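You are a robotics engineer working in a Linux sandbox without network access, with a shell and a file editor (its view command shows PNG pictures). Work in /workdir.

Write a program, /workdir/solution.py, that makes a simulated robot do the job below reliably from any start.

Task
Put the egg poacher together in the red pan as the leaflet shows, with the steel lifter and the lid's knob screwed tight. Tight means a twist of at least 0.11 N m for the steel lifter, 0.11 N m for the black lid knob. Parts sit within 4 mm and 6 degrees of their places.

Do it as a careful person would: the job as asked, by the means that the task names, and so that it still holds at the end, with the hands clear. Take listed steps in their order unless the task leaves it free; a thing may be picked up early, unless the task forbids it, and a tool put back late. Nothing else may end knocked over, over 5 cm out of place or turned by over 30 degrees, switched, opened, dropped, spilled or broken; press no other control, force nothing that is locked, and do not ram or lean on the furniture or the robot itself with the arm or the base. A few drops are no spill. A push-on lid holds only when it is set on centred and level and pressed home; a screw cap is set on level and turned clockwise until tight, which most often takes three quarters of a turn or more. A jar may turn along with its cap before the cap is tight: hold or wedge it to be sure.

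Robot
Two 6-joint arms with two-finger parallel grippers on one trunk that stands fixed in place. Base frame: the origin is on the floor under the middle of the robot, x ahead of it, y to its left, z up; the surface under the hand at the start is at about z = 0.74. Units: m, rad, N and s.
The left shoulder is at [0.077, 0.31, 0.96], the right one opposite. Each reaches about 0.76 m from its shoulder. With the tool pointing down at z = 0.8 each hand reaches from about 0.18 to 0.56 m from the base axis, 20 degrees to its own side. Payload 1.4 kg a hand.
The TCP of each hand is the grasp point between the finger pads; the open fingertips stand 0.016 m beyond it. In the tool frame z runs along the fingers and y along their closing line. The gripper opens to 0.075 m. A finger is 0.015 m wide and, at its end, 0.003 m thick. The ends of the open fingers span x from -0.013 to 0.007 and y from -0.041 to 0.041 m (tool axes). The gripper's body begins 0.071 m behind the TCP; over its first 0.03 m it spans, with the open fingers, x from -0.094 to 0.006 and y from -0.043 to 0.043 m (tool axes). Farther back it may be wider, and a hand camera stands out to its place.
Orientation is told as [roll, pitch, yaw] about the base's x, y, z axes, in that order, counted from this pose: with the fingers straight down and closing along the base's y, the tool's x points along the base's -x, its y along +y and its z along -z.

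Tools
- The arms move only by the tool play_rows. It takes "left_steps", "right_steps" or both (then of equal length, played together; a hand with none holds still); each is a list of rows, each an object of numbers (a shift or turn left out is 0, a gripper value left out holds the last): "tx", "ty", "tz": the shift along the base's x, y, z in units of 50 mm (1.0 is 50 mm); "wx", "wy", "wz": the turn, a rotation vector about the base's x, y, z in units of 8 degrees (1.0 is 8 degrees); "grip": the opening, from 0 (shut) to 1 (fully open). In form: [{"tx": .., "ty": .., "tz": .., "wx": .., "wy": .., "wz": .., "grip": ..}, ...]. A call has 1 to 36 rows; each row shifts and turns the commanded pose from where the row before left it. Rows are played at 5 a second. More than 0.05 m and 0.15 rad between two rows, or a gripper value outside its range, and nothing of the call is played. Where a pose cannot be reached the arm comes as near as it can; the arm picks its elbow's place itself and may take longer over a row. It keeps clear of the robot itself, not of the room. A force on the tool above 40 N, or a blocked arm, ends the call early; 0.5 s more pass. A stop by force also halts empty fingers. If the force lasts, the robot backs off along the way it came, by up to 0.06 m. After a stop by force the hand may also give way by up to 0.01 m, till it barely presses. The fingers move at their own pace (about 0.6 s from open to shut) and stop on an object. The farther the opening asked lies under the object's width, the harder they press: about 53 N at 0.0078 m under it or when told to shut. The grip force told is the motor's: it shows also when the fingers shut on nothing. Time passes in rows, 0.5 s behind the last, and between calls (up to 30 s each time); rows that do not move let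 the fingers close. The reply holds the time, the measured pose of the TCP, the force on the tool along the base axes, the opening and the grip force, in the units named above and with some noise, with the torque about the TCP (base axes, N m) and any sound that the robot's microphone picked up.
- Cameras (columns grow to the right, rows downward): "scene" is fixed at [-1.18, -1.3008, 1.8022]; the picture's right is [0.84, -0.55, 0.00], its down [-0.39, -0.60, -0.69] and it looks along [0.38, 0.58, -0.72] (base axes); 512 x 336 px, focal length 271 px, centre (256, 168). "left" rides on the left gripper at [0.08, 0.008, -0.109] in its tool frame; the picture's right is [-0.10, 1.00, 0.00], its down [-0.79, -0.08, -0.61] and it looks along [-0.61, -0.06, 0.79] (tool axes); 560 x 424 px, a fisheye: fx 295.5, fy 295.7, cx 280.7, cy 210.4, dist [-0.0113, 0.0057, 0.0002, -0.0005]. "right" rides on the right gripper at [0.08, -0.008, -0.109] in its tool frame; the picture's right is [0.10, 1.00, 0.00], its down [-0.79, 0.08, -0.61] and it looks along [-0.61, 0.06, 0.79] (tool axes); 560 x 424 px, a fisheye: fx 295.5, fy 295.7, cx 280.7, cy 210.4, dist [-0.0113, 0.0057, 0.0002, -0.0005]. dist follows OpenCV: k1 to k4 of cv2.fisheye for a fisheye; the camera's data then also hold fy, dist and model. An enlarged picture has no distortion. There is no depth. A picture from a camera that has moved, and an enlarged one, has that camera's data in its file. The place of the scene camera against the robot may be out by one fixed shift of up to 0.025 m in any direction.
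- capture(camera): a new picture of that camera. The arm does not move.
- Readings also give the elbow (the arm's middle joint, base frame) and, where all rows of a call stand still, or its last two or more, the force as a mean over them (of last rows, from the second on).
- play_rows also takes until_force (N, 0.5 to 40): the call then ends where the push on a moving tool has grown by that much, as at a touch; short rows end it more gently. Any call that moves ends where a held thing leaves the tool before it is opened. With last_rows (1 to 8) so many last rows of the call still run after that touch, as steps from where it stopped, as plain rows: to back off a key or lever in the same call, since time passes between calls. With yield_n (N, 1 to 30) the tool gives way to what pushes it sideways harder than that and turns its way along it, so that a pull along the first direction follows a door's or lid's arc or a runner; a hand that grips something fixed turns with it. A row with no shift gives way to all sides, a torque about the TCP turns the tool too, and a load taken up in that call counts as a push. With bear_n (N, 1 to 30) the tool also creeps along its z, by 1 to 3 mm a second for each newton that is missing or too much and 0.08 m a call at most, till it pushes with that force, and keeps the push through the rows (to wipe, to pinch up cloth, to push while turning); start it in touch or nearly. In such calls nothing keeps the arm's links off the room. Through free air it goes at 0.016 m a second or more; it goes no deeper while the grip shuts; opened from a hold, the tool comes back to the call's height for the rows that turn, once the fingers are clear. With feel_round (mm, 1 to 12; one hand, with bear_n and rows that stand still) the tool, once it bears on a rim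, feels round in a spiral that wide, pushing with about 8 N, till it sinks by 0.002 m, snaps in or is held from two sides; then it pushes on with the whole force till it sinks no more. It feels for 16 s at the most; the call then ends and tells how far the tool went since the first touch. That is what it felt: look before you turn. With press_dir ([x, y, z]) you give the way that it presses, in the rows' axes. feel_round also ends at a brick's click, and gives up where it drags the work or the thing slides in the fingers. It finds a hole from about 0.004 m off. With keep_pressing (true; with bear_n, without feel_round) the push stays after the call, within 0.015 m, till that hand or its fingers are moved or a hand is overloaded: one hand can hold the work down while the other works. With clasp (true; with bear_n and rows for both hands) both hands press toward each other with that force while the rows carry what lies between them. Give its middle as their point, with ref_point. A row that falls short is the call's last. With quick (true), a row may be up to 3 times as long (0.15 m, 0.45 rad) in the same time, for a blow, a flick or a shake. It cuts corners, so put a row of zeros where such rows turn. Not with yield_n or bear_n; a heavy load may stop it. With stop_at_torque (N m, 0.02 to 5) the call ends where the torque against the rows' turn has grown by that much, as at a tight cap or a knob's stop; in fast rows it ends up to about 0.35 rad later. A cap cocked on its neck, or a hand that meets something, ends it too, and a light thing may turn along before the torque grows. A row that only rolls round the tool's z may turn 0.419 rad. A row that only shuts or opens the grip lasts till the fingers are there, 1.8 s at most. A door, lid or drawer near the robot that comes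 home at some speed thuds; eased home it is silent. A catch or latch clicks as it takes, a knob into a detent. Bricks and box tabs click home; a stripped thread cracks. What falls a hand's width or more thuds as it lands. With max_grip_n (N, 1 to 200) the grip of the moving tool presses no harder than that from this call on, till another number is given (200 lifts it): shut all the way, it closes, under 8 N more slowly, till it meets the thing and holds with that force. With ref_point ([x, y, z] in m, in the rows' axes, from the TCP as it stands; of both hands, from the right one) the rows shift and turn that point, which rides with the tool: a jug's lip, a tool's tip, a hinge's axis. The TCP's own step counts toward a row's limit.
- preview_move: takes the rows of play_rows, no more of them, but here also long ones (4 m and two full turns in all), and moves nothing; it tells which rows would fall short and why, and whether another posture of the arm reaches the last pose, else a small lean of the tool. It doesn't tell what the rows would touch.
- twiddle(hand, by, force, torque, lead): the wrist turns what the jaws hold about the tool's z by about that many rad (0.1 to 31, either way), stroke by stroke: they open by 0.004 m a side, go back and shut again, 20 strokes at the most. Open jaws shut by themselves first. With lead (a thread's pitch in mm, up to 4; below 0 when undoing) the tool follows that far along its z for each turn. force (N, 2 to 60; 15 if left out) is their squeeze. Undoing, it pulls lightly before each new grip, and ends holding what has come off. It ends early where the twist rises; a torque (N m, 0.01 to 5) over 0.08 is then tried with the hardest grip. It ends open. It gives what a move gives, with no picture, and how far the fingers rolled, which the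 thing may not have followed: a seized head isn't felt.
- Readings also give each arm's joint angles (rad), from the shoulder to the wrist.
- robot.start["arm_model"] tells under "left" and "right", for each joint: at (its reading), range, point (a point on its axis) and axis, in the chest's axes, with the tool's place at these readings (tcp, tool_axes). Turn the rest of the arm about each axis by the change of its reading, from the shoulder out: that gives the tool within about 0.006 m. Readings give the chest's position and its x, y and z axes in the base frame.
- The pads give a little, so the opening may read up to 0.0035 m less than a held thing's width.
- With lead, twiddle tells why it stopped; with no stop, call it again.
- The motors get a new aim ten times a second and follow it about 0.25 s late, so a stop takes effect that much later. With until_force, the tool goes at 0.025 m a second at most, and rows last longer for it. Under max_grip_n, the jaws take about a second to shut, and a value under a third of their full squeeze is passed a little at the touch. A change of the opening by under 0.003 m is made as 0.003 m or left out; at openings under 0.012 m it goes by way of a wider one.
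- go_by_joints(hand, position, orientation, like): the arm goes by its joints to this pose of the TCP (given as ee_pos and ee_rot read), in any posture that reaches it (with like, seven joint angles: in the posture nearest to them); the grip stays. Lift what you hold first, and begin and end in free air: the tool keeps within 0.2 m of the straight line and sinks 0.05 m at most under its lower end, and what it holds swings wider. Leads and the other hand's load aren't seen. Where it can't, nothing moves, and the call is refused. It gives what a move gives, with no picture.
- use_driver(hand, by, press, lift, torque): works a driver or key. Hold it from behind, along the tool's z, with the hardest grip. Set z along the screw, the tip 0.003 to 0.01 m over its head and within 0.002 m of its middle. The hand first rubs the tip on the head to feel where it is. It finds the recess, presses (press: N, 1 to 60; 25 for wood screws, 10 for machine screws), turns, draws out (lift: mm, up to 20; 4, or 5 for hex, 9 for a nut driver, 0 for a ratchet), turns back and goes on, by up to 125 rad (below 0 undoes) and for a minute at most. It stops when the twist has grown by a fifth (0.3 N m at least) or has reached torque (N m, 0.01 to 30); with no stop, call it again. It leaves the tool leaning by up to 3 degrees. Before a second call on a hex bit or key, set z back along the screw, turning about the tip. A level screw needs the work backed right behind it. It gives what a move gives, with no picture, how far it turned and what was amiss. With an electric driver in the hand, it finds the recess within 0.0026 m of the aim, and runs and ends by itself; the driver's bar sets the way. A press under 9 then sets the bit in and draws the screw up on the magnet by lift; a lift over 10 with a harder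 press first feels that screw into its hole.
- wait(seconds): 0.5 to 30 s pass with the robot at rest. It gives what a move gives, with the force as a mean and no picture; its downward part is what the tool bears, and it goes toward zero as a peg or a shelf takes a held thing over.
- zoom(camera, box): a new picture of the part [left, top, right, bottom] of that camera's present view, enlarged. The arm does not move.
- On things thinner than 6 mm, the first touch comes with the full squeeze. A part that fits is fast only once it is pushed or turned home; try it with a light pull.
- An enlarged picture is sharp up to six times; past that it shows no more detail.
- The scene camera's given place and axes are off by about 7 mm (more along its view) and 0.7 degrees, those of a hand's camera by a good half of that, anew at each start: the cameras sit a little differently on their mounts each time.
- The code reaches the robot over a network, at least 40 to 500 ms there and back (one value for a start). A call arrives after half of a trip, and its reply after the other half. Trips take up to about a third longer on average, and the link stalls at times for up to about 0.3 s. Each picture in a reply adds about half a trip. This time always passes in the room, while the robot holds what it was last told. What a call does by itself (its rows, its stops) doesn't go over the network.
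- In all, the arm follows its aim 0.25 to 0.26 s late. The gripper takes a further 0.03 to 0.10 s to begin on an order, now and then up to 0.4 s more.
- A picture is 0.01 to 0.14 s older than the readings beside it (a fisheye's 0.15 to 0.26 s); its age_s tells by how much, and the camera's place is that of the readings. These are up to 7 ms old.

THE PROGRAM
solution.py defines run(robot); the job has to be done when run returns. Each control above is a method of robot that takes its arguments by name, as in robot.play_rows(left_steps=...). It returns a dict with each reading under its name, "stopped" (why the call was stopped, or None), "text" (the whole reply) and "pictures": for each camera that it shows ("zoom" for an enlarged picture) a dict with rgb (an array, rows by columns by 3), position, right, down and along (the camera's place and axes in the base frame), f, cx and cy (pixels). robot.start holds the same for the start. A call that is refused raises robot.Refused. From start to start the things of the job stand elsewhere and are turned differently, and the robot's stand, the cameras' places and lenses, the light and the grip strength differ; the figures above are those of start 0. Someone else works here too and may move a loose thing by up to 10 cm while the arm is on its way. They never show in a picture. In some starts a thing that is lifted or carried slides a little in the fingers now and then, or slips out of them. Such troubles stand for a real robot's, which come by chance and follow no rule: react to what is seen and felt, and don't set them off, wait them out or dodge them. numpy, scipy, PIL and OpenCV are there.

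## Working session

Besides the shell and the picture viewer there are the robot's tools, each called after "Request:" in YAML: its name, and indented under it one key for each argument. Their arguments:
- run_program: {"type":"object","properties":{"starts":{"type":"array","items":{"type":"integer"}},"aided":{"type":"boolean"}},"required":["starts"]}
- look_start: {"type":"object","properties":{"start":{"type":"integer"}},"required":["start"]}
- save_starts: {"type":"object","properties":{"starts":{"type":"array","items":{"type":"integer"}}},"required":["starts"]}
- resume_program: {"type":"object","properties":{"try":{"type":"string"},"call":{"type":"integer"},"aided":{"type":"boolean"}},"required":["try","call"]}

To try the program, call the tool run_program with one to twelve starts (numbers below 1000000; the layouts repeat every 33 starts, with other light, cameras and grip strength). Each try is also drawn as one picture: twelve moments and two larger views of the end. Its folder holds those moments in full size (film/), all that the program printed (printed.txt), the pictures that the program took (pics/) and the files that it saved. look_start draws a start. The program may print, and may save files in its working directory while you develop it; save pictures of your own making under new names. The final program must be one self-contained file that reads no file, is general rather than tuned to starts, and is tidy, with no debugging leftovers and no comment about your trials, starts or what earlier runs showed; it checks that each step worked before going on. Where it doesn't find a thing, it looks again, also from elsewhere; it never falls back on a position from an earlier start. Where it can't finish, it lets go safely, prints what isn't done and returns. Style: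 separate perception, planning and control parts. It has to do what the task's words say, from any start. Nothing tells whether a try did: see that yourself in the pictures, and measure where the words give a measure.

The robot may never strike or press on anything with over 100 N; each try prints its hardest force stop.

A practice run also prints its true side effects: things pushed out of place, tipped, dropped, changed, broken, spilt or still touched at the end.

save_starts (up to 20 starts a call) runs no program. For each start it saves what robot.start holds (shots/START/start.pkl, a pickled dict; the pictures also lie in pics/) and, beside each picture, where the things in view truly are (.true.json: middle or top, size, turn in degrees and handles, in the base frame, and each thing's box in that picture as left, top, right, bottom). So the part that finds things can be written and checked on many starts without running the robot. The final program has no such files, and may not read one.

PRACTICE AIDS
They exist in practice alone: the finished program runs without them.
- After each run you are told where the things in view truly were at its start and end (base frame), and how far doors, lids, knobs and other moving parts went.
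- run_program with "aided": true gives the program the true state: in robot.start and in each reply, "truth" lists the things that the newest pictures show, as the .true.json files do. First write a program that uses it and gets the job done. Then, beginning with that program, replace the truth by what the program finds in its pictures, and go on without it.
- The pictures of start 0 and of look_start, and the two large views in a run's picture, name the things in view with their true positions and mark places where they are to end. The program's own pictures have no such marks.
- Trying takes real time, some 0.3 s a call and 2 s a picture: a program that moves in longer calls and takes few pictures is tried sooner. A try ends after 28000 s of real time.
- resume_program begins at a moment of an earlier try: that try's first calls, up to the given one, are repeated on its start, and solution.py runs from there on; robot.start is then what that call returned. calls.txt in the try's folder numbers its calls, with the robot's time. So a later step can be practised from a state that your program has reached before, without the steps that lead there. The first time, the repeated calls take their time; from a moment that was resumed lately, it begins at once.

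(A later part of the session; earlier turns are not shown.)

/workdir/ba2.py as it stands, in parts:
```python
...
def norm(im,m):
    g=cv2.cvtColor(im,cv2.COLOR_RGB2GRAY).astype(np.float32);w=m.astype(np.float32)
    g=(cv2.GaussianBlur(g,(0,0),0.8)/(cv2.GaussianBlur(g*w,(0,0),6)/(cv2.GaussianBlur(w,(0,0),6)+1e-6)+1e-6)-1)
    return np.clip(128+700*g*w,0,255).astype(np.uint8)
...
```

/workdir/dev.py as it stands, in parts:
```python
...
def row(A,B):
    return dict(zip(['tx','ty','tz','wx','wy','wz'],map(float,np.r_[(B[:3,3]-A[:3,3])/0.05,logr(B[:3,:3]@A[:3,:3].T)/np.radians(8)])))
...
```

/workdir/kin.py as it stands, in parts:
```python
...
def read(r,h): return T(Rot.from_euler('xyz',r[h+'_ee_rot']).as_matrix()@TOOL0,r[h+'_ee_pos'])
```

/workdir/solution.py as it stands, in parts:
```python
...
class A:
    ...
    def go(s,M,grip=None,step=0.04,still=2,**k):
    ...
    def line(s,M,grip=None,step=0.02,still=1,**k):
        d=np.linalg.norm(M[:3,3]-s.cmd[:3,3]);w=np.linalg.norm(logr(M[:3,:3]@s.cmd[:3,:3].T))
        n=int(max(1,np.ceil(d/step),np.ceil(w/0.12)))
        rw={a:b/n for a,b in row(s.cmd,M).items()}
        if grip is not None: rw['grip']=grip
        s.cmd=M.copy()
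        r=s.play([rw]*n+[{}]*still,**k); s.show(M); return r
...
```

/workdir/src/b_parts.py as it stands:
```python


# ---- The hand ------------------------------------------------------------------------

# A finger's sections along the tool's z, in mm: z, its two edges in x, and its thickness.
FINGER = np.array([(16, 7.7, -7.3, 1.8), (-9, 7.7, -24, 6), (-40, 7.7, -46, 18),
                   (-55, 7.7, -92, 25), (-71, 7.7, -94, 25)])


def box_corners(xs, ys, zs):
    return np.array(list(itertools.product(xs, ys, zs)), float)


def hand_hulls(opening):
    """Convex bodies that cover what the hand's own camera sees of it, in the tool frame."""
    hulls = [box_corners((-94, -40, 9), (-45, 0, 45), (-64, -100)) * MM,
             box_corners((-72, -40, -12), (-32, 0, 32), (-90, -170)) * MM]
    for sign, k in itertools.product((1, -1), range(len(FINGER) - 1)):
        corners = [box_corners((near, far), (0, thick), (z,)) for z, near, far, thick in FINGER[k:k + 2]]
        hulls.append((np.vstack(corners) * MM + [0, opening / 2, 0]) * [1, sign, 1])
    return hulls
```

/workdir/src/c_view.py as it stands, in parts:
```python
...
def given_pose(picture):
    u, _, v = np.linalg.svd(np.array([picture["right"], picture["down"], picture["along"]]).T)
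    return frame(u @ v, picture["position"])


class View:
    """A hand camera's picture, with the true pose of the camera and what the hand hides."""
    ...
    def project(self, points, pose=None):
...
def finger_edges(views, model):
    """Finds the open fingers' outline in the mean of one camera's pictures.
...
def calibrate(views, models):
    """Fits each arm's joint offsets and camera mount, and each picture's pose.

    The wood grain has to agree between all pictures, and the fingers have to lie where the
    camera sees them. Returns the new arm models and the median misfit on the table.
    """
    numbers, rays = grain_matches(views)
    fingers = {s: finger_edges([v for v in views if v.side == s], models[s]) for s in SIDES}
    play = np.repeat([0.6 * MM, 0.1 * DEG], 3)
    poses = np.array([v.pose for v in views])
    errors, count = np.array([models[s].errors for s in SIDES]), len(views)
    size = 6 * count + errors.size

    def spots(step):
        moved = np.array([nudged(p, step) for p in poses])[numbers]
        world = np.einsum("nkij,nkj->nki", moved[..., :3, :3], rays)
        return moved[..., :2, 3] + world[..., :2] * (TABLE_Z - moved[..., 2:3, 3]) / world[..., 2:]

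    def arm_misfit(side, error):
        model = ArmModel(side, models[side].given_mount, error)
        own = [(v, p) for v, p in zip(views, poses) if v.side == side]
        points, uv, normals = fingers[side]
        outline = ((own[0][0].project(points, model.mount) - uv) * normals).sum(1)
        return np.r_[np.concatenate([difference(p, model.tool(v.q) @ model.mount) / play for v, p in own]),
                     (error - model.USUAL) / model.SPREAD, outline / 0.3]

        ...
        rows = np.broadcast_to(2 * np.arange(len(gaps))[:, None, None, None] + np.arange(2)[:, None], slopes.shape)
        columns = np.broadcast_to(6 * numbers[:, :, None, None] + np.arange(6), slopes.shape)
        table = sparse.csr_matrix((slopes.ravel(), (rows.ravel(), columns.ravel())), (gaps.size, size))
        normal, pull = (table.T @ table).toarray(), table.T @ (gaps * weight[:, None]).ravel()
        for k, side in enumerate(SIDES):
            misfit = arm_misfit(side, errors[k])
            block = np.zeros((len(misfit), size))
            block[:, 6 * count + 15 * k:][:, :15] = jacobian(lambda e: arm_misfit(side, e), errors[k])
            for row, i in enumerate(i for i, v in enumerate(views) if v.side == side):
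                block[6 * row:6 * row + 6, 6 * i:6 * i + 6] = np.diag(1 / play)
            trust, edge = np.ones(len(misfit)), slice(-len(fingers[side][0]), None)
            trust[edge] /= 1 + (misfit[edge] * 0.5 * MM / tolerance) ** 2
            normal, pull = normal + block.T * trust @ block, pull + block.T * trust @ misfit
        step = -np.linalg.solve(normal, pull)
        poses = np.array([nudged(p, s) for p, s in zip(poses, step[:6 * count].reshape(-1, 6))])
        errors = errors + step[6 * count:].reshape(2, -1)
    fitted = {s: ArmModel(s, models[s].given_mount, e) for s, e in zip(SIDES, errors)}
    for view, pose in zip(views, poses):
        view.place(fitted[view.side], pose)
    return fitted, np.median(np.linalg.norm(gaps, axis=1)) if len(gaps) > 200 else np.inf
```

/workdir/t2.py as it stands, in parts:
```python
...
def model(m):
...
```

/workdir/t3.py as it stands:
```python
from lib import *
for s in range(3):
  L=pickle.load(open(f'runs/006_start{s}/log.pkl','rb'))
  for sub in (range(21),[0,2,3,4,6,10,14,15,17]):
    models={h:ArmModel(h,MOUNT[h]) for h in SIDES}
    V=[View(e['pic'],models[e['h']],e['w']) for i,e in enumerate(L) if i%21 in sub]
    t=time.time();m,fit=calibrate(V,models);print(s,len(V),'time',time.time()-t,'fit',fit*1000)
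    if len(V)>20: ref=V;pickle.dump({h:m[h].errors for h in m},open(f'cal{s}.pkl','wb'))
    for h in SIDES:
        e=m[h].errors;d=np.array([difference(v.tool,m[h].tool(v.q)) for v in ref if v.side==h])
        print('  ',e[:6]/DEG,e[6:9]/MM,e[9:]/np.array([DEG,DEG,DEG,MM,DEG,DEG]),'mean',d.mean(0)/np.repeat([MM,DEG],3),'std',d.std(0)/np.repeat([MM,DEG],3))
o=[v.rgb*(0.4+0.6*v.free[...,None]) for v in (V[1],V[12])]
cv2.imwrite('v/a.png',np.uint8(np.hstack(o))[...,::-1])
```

View /workdir/v/a.png

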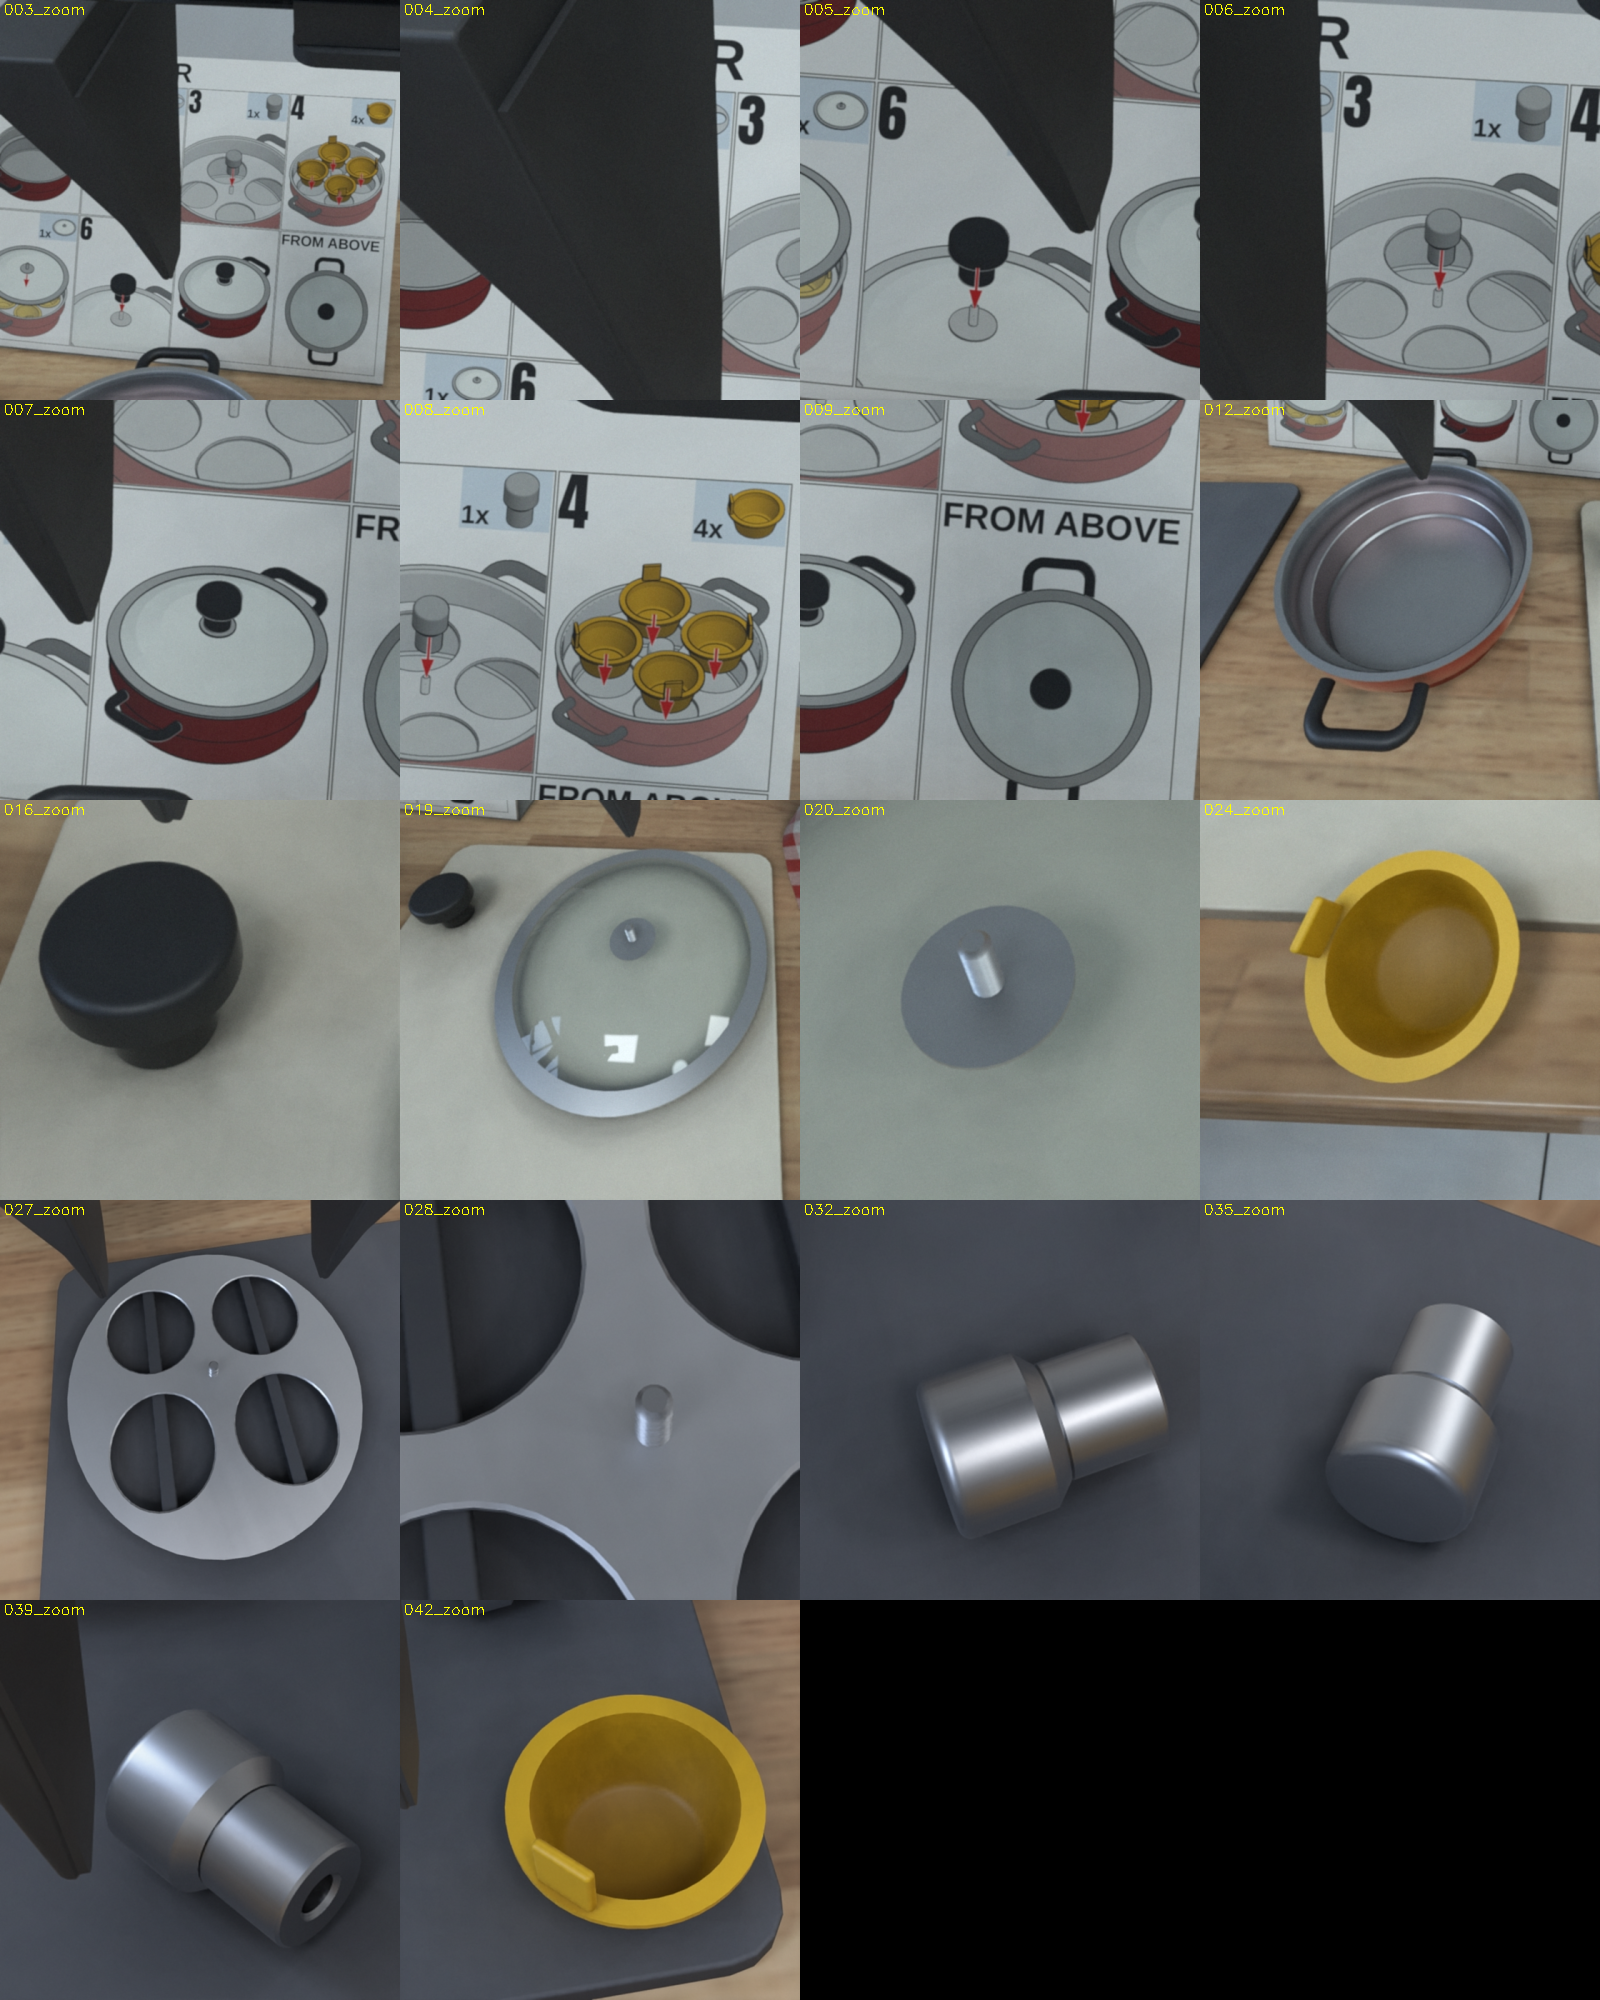

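```bash
cd /workdir; cp -r src src_old; cat > src/a_geometry.py <<'EOF'
"""Assembles the egg poacher: plate, lifter, four cups, lid and knob, in the leaflet's order.

The file has four parts: geometry (arms and parts), perception, planning and control,
followed by the job that ties them together. Lengths are in metres and angles in radians,
unless a name or a comment says otherwise. A pose is a 4 x 4 matrix in the base frame; most
functions also take arrays of poses.
"""
import itertools
from dataclasses import dataclass, field

import cv2
import numpy as np
from scipy import ndimage, sparse
from scipy.spatial.transform import Rotation

# ======================================================================================
# Geometry
# ======================================================================================

MM = 1e-3
DEG = np.pi / 180
X, Y, Z = np.eye(3)
SIDES = ("left", "right")
TABLE_Z = 0.74


def shift(vectors):
    vectors = np.asarray(vectors, float)
    poses = np.tile(np.eye(4), vectors.shape[:-1] + (1, 1))
    poses[..., :3, 3] = vectors
    return poses


def rotate(vectors):
    """The turns given by rotation vectors."""
    poses = shift(np.zeros(np.shape(vectors)))
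    matrices = Rotation.from_rotvec(np.reshape(vectors, (-1, 3))).as_matrix()
    poses[..., :3, :3] = matrices.reshape(poses.shape[:-2] + (3, 3))
    return poses


def spin(axis, angles):
    return rotate(np.multiply.outer(angles, axis))


def place_of(pose):
    return pose[..., :3, 3]


def axis_of(pose):
    return pose[..., :3, 2]


def inverse(pose):
    return np.linalg.inv(pose)


def transform(pose, points):
    return points @ np.swapaxes(pose[..., :3, :3], -1, -2) + pose[..., None, :3, 3]


def nudged(pose, step):
    """The pose shifted by step[:3] and turned about its own origin by step[3:]."""
    centre = place_of(pose)
    return shift(centre + step[..., :3]) @ rotate(step[..., 3:]) @ shift(-centre) @ pose


def difference(pose, reference):
    """The step that takes the reference to the pose."""
    turn = pose[..., :3, :3] @ np.swapaxes(reference[..., :3, :3], -1, -2)
    vectors = Rotation.from_matrix(turn.reshape(-1, 3, 3)).as_rotvec().reshape(turn.shape[:-1])
    return np.concatenate([place_of(pose) - place_of(reference), vectors], -1)


def length(vectors):
    return np.linalg.norm(vectors, axis=-1)


def unit(vectors):
    return vectors / (length(vectors)[..., None] + 1e-12)


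def wrap(angle, period=2 * np.pi):
    return (angle + period / 2) % period - period / 2


def heading(vector):
    return np.arctan2(vector[..., 1], vector[..., 0])


def yaw_of(pose):
    return heading(pose[..., :3, 0])


def tilt(pose):
    return np.arccos(np.clip(pose[..., 2, 2], -1, 1))


def apart(a, b):
    """The level distance between two poses."""
    return length(a[..., :2, 3] - b[..., :2, 3])


def around(count):
    return np.arange(count) * 2 * np.pi / count


def circle(angles):
    return np.stack([np.cos(angles), np.sin(angles), np.zeros_like(angles)], -1)


def lattice(*axes):
    """All combinations of the values, one to a row."""
    return np.stack(np.meshgrid(*axes, indexing="ij"), -1).reshape(-1, len(axes)).astype(float)


# ---- The arms ------------------------------------------------------------------------

TOOL_DOWN = np.diag([-1.0, 1.0, -1.0, 1.0])
ARM_BASE = {"left": np.array([0.06, 0.3, 0.96]), "right": np.array([0.06, -0.3, 0.96])}
SHOULDER, UPPER_ARM, FOREARM, WRIST = 0.02, 0.264, np.array([-0.06, 0, 0.245]), 0.074
TCP_FROM_WRIST = np.array([0.044, 0, 0.1664])
JOINT_LOW = np.array([-2.583, -1.535, 0.45, -1.535, -1.535, -2.059])
JOINT_HIGH = np.array([2.583, 2.059, 3.054, 1.535, 1.535, 2.059])
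FULL_OPENING = 0.075


def tool_pose(position, yaw=0.0, pitch=0.0):
    """The hand pointing down, leant by pitch so that the fingers point toward the yaw."""
    return shift(position) @ spin(Z, yaw) @ spin(-Y, pitch) @ TOOL_DOWN


def forward(side, q):
    offsets = (ARM_BASE[side], SHOULDER * X, UPPER_ARM * Z, FOREARM, WRIST * Z, 0 * Z)
    pose = np.eye(4)
    for k, (offset, axis) in enumerate(zip(offsets, (Z, Y, Y, Y, X, Z))):
        pose = pose @ shift(offset) @ spin(axis, q[..., k])
    return pose @ shift(TCP_FROM_WRIST)


def joints_for(side, pose):
    """The elbow-up joint angles of a tool pose; the arm is stretched out where it is too short."""
    wrist = place_of(pose) - pose[..., :3, :3] @ TCP_FROM_WRIST - ARM_BASE[side]
    swing = heading(wrist)
    cos, sin = np.cos(swing)[..., None], np.sin(swing)[..., None]
    ahead = cos * pose[..., 0, :3] + sin * pose[..., 1, :3]
    across = cos * pose[..., 1, :3] - sin * pose[..., 0, :3]
    lean = -np.arcsin(np.clip(across[..., 2], -1, 1))
    pitch = np.arctan2(ahead[..., 2], pose[..., 2, 2]) % (2 * np.pi)
    roll = np.arctan2(across[..., 0], across[..., 1])
    out = length(wrist[..., :2]) - SHOULDER - WRIST * np.sin(pitch)
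    rise = wrist[..., 2] - WRIST * np.cos(pitch)
    forearm = length(FOREARM)
    cosine = (out ** 2 + rise ** 2 - UPPER_ARM ** 2 - forearm ** 2) / (2 * UPPER_ARM * forearm)
    bend = np.arccos(np.clip(cosine, -1, 1))
    shoulder = np.arctan2(out, rise) - np.arctan2(forearm * np.sin(bend), UPPER_ARM + forearm * np.cos(bend))
    elbow = bend + np.arctan2(-FOREARM[0], FOREARM[2])
    return np.stack([swing, shoulder, elbow, pitch - shoulder - elbow, lean, roll], -1)


def leeway(q):
    """How far the joints stand from their nearest limit; below zero, the pose is out of reach."""
    return np.minimum(q - JOINT_LOW, JOINT_HIGH - q).min(-1)


class ArmModel:
    """Relates one arm's readings to where its hand and its camera truly are.

    The errors are six joint offsets, a step of the camera on its mount, and the rise, roll
    and pitch of the arm's base.
    """

    USUAL = np.array([0, 0.7, 0, 0, 0, 0, 0, 0, 0, 0, 0, 0, 0, 0, -0.7]) * DEG
    SPREAD = np.r_[np.array([2, 0.6, 0.7, 2, 2, 2]) * DEG, [5 * MM] * 3, [0.4 * DEG] * 3,
                   1 * MM, 0.15 * DEG, 0.3 * DEG]
    SAG = np.array([0, 0, 0, 0.018, 0, 0])  # how far the wrist droops under the hand held level

    def __init__(self, side, given_mount, errors=USUAL):
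        self.side, self.given_mount, self.errors = side, given_mount, errors
        self.mount = nudged(given_mount, errors[6:12])
        base = shift(ARM_BASE[side])
        self.base = nudged(base, np.r_[0, 0, errors[12:], 0]) @ inverse(base)

    def _bias(self, q):
        return self.errors[:6] + self.SAG * np.sin(q[..., 1:4].sum(-1, keepdims=True))

    def tool(self, q):
        """The true tool pose at the read joint angles q."""
        return self.base @ forward(self.side, q + self._bias(q))

    def joints(self, pose):
        """The read joint angles that put the tool at a true pose."""
        q = joints_for(self.side, inverse(self.base) @ pose)
        return q - self._bias(q - self.errors[:6])


EOF
python3 - <<'EOF'
s=open('/workdir/src/c_view.py').read()
s=s.replace('''    u, _, v = np.linalg.svd(np.array([picture["right"], picture["down"], picture["along"]]).T)
    return frame(u @ v, picture["position"])''','''    axes = np.array([picture["right"], picture["down"], picture["along"]]).T
    return shift(picture["position"]) @ rotate(Rotation.from_matrix(axes).as_rotvec())''')
s=s.replace("moved = np.array([nudged(p, step) for p in poses])[numbers]","moved = nudged(poses, step)[numbers]")
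s=s.replace('''        own = [(v, p) for v, p in zip(views, poses) if v.side == side]
        points, uv, normals = fingers[side]
        outline = ((own[0][0].project(points, model.mount) - uv) * normals).sum(1)
        return np.r_[np.concatenate([difference(p, model.tool(v.q) @ model.mount) / play for v, p in own]),
                     (error - model.USUAL) / model.SPREAD, outline / 0.3]''','''        points, uv, normals = fingers[side]
        outline = ((views[own[side][0]].project(points, model.mount) - uv) * normals).sum(1)
        cameras = difference(poses[own[side]], model.tool(joints[own[side]]) @ model.mount)
        return np.r_[(cameras / play).ravel(), (error - model.USUAL) / model.SPREAD, outline / 0.3]''')
s=s.replace('''    fingers = {s: finger_edges([v for v in views if v.side == s], models[s]) for s in SIDES}''','''    own = {s: [i for i, v in enumerate(views) if v.side == s] for s in SIDES}
    fingers = {s: finger_edges([views[i] for i in own[s]], models[s]) for s in SIDES}''')
s=s.replace("    poses = np.array([v.pose for v in views])\n","    poses, joints = np.array([v.pose for v in views]), np.array([v.q for v in views])\n")
s=s.replace("enumerate(i for i, v in enumerate(views) if v.side == side)","enumerate(own[side])")
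s=s.replace("poses = np.array([nudged(p, s) for p, s in zip(poses, step[:6 * count].reshape(-1, 6))])","poses = nudged(poses, step[:6 * count].reshape(-1, 6))")
open('/workdir/src/c_view.py','w').write(s)
s=open('/workdir/src/b_parts.py').read()
s=s.replace('''def box_corners(xs, ys, zs):
    return np.array(list(itertools.product(xs, ys, zs)), float)


''','').replace('box_corners','lattice')
open('/workdir/src/b_parts.py','w').write(s)
EOF
cat > lib.py <<'EOF'
import glob,pickle,time,sys
exec(compile(''.join(open(f).read() for f in sorted(glob.glob('/workdir/src/*.py'))),'src','exec'))
np.set_printoptions(precision=2,suppress=True,linewidth=170)
_R=np.eye(4);_R[:3,:3]=Rotation.from_matrix(np.array([[0,1,0],[-0.7907,0,-0.6122],[-0.6122,0,0.7907]]).T).as_matrix()
MOUNT={h:shift((0.0801,s*0.0078,-0.1093))@spin(Z,s*np.radians(5.6))@_R for h,s in (('left',1),('right',-1))}
EOF
sed -i 's/^o=.*//; s/^cv2.imwrite.*//; s/for sub in (range(21),\(.*\)):/for sub in (\1,):/; s/if len(V)>20: ref=V;pickle.*/ref=V/' t3.py; time python3 t3.py; cat runs/007_start0/calls.txt | head -20
```

```text
0 18 time 5.89760684967041 fit 0.7102367762674927
   [-1.3   1.   -0.04 -0.54 -1.02  1.08] [-5.76  4.91  3.46] [-0.24 -0.17  0.14  0.13 -0.1  -1.04] mean [ 0.02 -0.03  0.02 -0.01 -0.01  0.  ] std [0.46 0.52 0.47 0.07 0.05 0.08]
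   [-0.52  0.49  0.01  1.89  1.36  3.78] [ 0.05 -2.95 -1.81] [-0.16 -0.11  0.28  0.07  0.01 -0.45] mean [ 0.06  0.    0.01  0.   -0.    0.  ] std [0.37 0.51 0.33 0.09 0.08 0.09]
1 18 time 5.3253173828125 fit 0.6404573158992155
   [ 2.19  1.24  0.69  2.6   2.79 -1.73] [-2.56  0.67  8.19] [-0.02  0.49  0.42 -0.9   0.14 -1.37] mean [ 0.01  0.14 -0.04  0.   -0.02 -0.  ] std [0.43 0.39 0.45 0.08 0.07 0.07]
   [ 1.48  0.17  0.43 -0.52  1.    1.83] [-5.87  2.96  4.32] [ 0.05 -0.32  0.17 -0.9  -0.09 -0.81] mean [ 0.01 -0.14 -0.    0.   -0.01  0.01] std [0.52 0.52 0.58 0.1  0.1  0.07]
2 18 time 6.340858221054077 fit 0.6819550645958469
   [ 1.62  1.24  0.09  1.89 -0.97  1.93] [-1.17 -5.54  1.83] [ 0.1   0.05 -0.17 -0.55  0.15 -1.24] mean [ 0.04 -0.09 -0.04  0.   -0.01  0.  ] std [0.39 0.53 0.21 0.06 0.06 0.07]
   [ 2.81  0.68 -0.7  -1.91  1.68 -0.96] [ 8.47 -0.71 -5.03] [ 0.21 -0.02  0.06  0.57  0.02 -0.7 ] mean [ 0.08  0.1  -0.03  0.   -0.01 -0.  ] std [0.6  0.68 0.45 0.08 0.06 0.09]
1 2.0 s play_rows
2 4.0 s play_rows
3 8.0 s play_rows
4 10.2 s play_rows
5 10.3 s capture
6 10.4 s zoom
7 10.6 s zoom
8 14.2 s play_rows
9 14.3 s capture
10 14.4 s zoom
11 14.5 s zoom
12 19.8 s play_rows
13 19.9 s capture
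14 20.0 s zoom
15 20.1 s zoom
16 24.2 s play_rows
17 24.2 s capture
18 24.4 s zoom
19 24.5 s zoom
20 26.9 s play_rows
real	0m18.668s
user	0m22.836s
sys	0m2.790s
```

```bash
cd /workdir; cat > src/g_control.py <<'EOF'


# ======================================================================================
# Control
# ======================================================================================

ROW_KEYS = ("tx", "ty", "tz", "wx", "wy", "wz")
ROW_UNITS = np.repeat([0.05, 8 * DEG], 3)
ROWS_IN_A_CALL = 36
JOINT_FRICTION = np.array([0.1, 0.25, 0.15, 0.12, 0.12, 0.12]) * DEG  # how far a joint trails its aim


class Hand:
    """One arm with its gripper and camera, told where the tool is truly to go."""

    def __init__(self, robot, side):
        self.robot, self.side, self.reply = robot, side, robot.start
        self.aim = self.read_pose
        self.way = np.zeros(6)
        self.model = ArmModel(side, inverse(self.aim) @ given_pose(robot.start["pictures"][side]))

    def reading(self, name):
        return np.array(self.reply[f"{self.side}_{name}"], float)

    @property
    def read_pose(self):
        turn = Rotation.from_euler("xyz", self.reading("ee_rot")).as_rotvec()
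        return shift(self.reading("ee_pos")) @ rotate(turn) @ TOOL_DOWN

    @property
    def q(self):
        return joints_for(self.side, self.read_pose)

    @property
    def pose(self):
        return self.model.tool(self.q)

    @property
    def opening(self):
        return float(self.reading("grip_width"))

    def play(self, rows, **options):
        """Plays rows, and tells whether all of them were played."""
        self.reply = self.robot.play_rows(**{f"{self.side}_steps": rows}, **options)
        return not self.reply["stopped"]

    def aim_through(self, path, opening=None, rest=1, **options):
        """Aims at one set of joint angles after another, a row for each."""
        aims = np.r_[[self.aim], forward(self.side, path)]
        rows = [dict(zip(ROW_KEYS, step.tolist())) for step in difference(aims[1:], aims[:-1]) / ROW_UNITS]
        if opening is not None:
            rows[0]["grip"] = opening / FULL_OPENING
        rows += [{}] * rest
        done = all(self.play(rows[k:k + ROWS_IN_A_CALL], **options) for k in range(0, len(rows), ROWS_IN_A_CALL))
        self.aim = aims[-1] if done else self.read_pose
        return done

    def follow(self, path, pace=0.04, **options):
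        """Goes along a finely divided path of joint angles, easing in and out; pace is the longest row."""
        fading = np.linspace(1, 0, len(path))[:, None]
        path = path + fading * (joints_for(self.side, self.aim) - path[0])
        poses = forward(self.side, path)
        steps = difference(poses[1:], poses[:-1])
        effort = np.maximum(length(steps[:, :3]) / pace, length(steps[:, 3:]) / min(0.13, 8 * pace))
        progress = np.r_[0, np.cumsum(effort + 1e-9)]
        count = int(progress[-1]) + 3
        speeds = np.minimum(np.minimum(np.arange(count), np.arange(count)[::-1]) + 1, 3)
        marks = np.cumsum(speeds) / speeds.sum() * progress[-1]
        self.way = np.sign(path[-1] - path[-2])
        return self.aim_through(np.stack([np.interp(marks, progress, joint) for joint in path.T], -1), **options)

    def travel(self, pose, **options):
        return self.follow(np.linspace(self.q, self.model.joints(pose), 40), **options)

    def glide(self, pose, pace=0.01, **options):
        """Goes to a pose in a straight line."""
        steps = np.linspace(0, difference(pose, self.pose), 20)
        return self.follow(self.model.joints(nudged(self.pose, steps)), pace, **options)

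    def settle(self, pose, within=0.5 * MM):
        """Makes up for friction and sag till the tool rests at the pose."""
        goal = self.model.joints(pose)
        for _ in range(6):
            miss = difference(pose, self.pose)
            if length(miss[:3]) < within and length(miss[3:]) < within / 0.1:
                break
            missing = goal - self.q
            missing[np.abs(missing) < within] = 0
            turning_back = np.sign(missing) * self.way < 0
            step = np.clip(missing + 2 * JOINT_FRICTION * np.sign(missing) * turning_back, -0.03, 0.03)
            self.way = np.where(missing == 0, self.way, np.sign(missing))
            self.aim_through(joints_for(self.side, self.aim) + step[None])

    def open_to(self, opening):
        self.play([{"grip": opening / FULL_OPENING}])

    def squeeze(self, force):
        self.play([{"grip": 0.0}, {}, {}], max_grip_n=force)

    def capture(self):
        reply = self.robot.capture(camera=self.side)
        return View(reply["pictures"][self.side], self.model, self.opening)

    def zoom(self, box):
        reply = self.robot.zoom(camera=self.side, box=[int(edge) for edge in box])
        return View(reply["pictures"]["zoom"], self.model, self.opening)
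EOF
cat > dev.py <<'EOF'

import pickle,builtins,time
np.set_printoptions(precision=2,suppress=True,linewidth=170)
_f=open("log.txt","w")
def print(*a): builtins.print(*a,file=_f,flush=True)
LOG=[]
def save(): pickle.dump(LOG,open('log.pkl','wb'))
def keep(view,tag='',**k):
    LOG.append(dict(tag=tag,pic=view.picture,side=view.side,opening=view.opening,pose=view.pose,**k)); return view
D=np.radians
U6=np.repeat([MM,DEG],3)
def truth(reply):
    t=reply['truth']; t=t['things'] if isinstance(t,dict) else t
    o={}
    for x in t: o.setdefault(x['name'],[]).append(x)
    return o
SURVEY=[(.36,.5,.98,20,10),(.55,.42,.92,15,30),(.52,.1,.92,-25,25),(.36,.1,.98,-100,10),(.36,.1,.98,-30,10),(.36,.1,.98,40,10),(.35,.2,.92,70,25),(.35,.2,.92,70,-20),(.35,.2,.9,0,30),(.25,.28,1.0,0,-5)]
def mirror(side,x,y,z,yaw,pitch):
    s=1 if side=='left' else -1
    return tool_pose((x,s*y,z),s*yaw*DEG,pitch*DEG)
def park(h): h.travel(mirror(h.side,.28,.42,1.0,0,10))
def survey(H):
    V=[]
    for s in ('right','left'):
        for p in SURVEY:
            H[s].travel(mirror(s,*p),rest=2); V.append(H[s].capture())
        park(H[s])
    m,fit=calibrate(V,{s:H[s].model for s in SIDES})
    for s in SIDES: H[s].model=m[s]
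    LOG.append(dict(tag='cal',models={s:(m[s].given_mount,m[s].errors) for s in SIDES}))
    for v in V: keep(v,'survey')
    print('fit',fit*1000)
    return V
def look_pose(P,dist,yaw,pitch,ang=12):
    T=tool_pose((0,0,0),yaw,pitch)
    local=np.array([0.08,0,-0.109])+dist*np.array([-np.sin(ang*DEG),0,np.cos(ang*DEG)])
    return shift(np.array(P)-T[:3,:3]@local)@T
def zoom_at(h,v,P,rad):
    uv=v.project(np.array(P,float));r=max(47,rad/length(np.array(P)-v.eye)*v.f*1.1)
    return h.zoom([max(0,uv[0]-r),max(0,uv[1]-r),min(560,uv[0]+r),min(424,uv[1]+r)])
def show(h,tag='',pose=None):
    print(tag,'t',h.reply['time'],place_of(h.pose).round(4).tolist(),'' if pose is None else difference(h.pose,pose)/U6,'F',h.reply.get(h.side+'_mean force',h.reading('ft_force')),'M',h.reading('moment'),h.opening,h.reading('grip_force'),h.reply['stopped'])
EOF
cat > mk.sh <<'EOF'
#!/bin/bash
# mk.sh script.py : dev solution
cat /workdir/src/*.py /workdir/dev.py $1 > /workdir/solution.py; python3 -m py_compile /workdir/solution.py
EOF
chmod +x mk.sh; mkdir -p e; cat > e/e1.py <<'EOF'
def run(robot):
    H={s:Hand(robot,s) for s in SIDES}
    survey(H)
    T=[('left','pan',(0.484,0.09,0.785),0.13,0.27),('left','plate',(0.485,0.445,0.762),0.1,0.23),('left','lifter',(0.433,0.306,0.762),0.025,0.2),('left','cup',(0.33,0.277,0.773),0.04,0.2),
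       ('right','lid',(0.485,-0.251,0.773),0.11,0.25),('right','knob',(0.514,-0.095,0.767),0.03,0.2),('right','cup2',(0.26,-0.07,0.763),0.04,0.2)]
    last=None
    for s,name,P,rad,dist in T:
        h=H[s]
        if last and last is not h: park(last)
        last=h
        b=heading(np.array(P)-ARM_BASE[s])
        for dy,pitch in ((-80,10),(-60,45),(0,50),(0,20),(0,-5),(60,45),(80,10)):
            M=look_pose(P,dist+(0.03 if pitch>40 else 0),b+dy*DEG,pitch*DEG)
            low=min(M[2,3]-0.016,transform(M,np.array([[0.1,0,-0.115]]))[0,2]-0.02)
            if leeway(h.model.joints(M))<0.03 or low<0.81: print('skip',name,dy,pitch,leeway(h.model.joints(M)),low); continue
            h.travel(M,rest=2); show(h,name,M)
            if pitch<30:
                a=h.aim_through
                def w(*x,**k):
                    r=a(*x,**k); print('    ',difference(h.pose,M)/U6,(h.q-h.model.joints(M))/DEG); return r
                h.aim_through=w; h.settle(M); del h.aim_through
            v=keep(h.capture(),name+'_wide'); keep(zoom_at(h,v,P,rad),name)
            if name in('plate','lid'): keep(zoom_at(h,v,np.array(P)+[0,0,0.015*(name=='lid')],0.02),name+'_stud')
    h.travel(tool_pose((0.45,-0.02,0.97),D(25),D(50)),rest=2); v=keep(h.capture(),'leaflet_wide')
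    for y in (0.23,0.14): keep(zoom_at(h,v,(0.73,y,0.9),0.06),'leaflet')
    save()
EOF
./mk.sh e/e1.py
```

```text
(no output)
```

Request:
run_program:
  starts: [0]
  aided: true

```text
start 0: the program ran to its end; ended at 354 s after 314 calls; force stops 0; side effects: none; picture: runs/008_start0/film.png
truly, at the start (base frame, m): red poacher pan middle [0.484, 0.09, 0.774], turned -90.0 degrees; cup plate middle [0.485, 0.445, 0.767], turned -88.0 degrees; poaching cup middle [0.33, 0.277, 0.773], turned 139.0 degrees; poaching cup middle [0.282, 0.173, 0.763], turned 163.0 degrees; poaching cup middle [0.267, -0.24, 0.767], turned 77.0 degrees; poaching cup middle [0.26, -0.07, 0.763], turned 46.0 degrees; glass lid middle [0.485, -0.251, 0.773], turned -90.0 degrees; steel lifter middle [0.433, 0.306, 0.762], turned 102.0 degrees; black lid knob middle [0.514, -0.095, 0.767], turned 46.0 degrees; cream draining board middle [0.439, -0.205, 0.745], turned -90.0 degrees; grey draining board middle [0.44, 0.395, 0.749], turned -88.0 degrees
truly, at the end (base frame, m): red poacher pan middle [0.484, 0.09, 0.774], turned -90.0 degrees; cup plate middle [0.485, 0.445, 0.767], turned -88.0 degrees; poaching cup middle [0.33, 0.277, 0.773], turned 139.0 degrees; poaching cup middle [0.282, 0.173, 0.763], turned 163.0 degrees; glass lid middle [0.485, -0.251, 0.773], turned -90.0 degrees; steel lifter middle [0.433, 0.306, 0.762], turned 102.0 degrees; black lid knob middle [0.514, -0.095, 0.767], turned 46.0 degrees; cream draining board middle [0.439, -0.205, 0.745], turned -90.0 degrees; leaflet middle [0.739, 0.111, 0.873], turned -95.0 degrees; grey draining board middle [0.44, 0.395, 0.749], turned -88.0 degrees
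```

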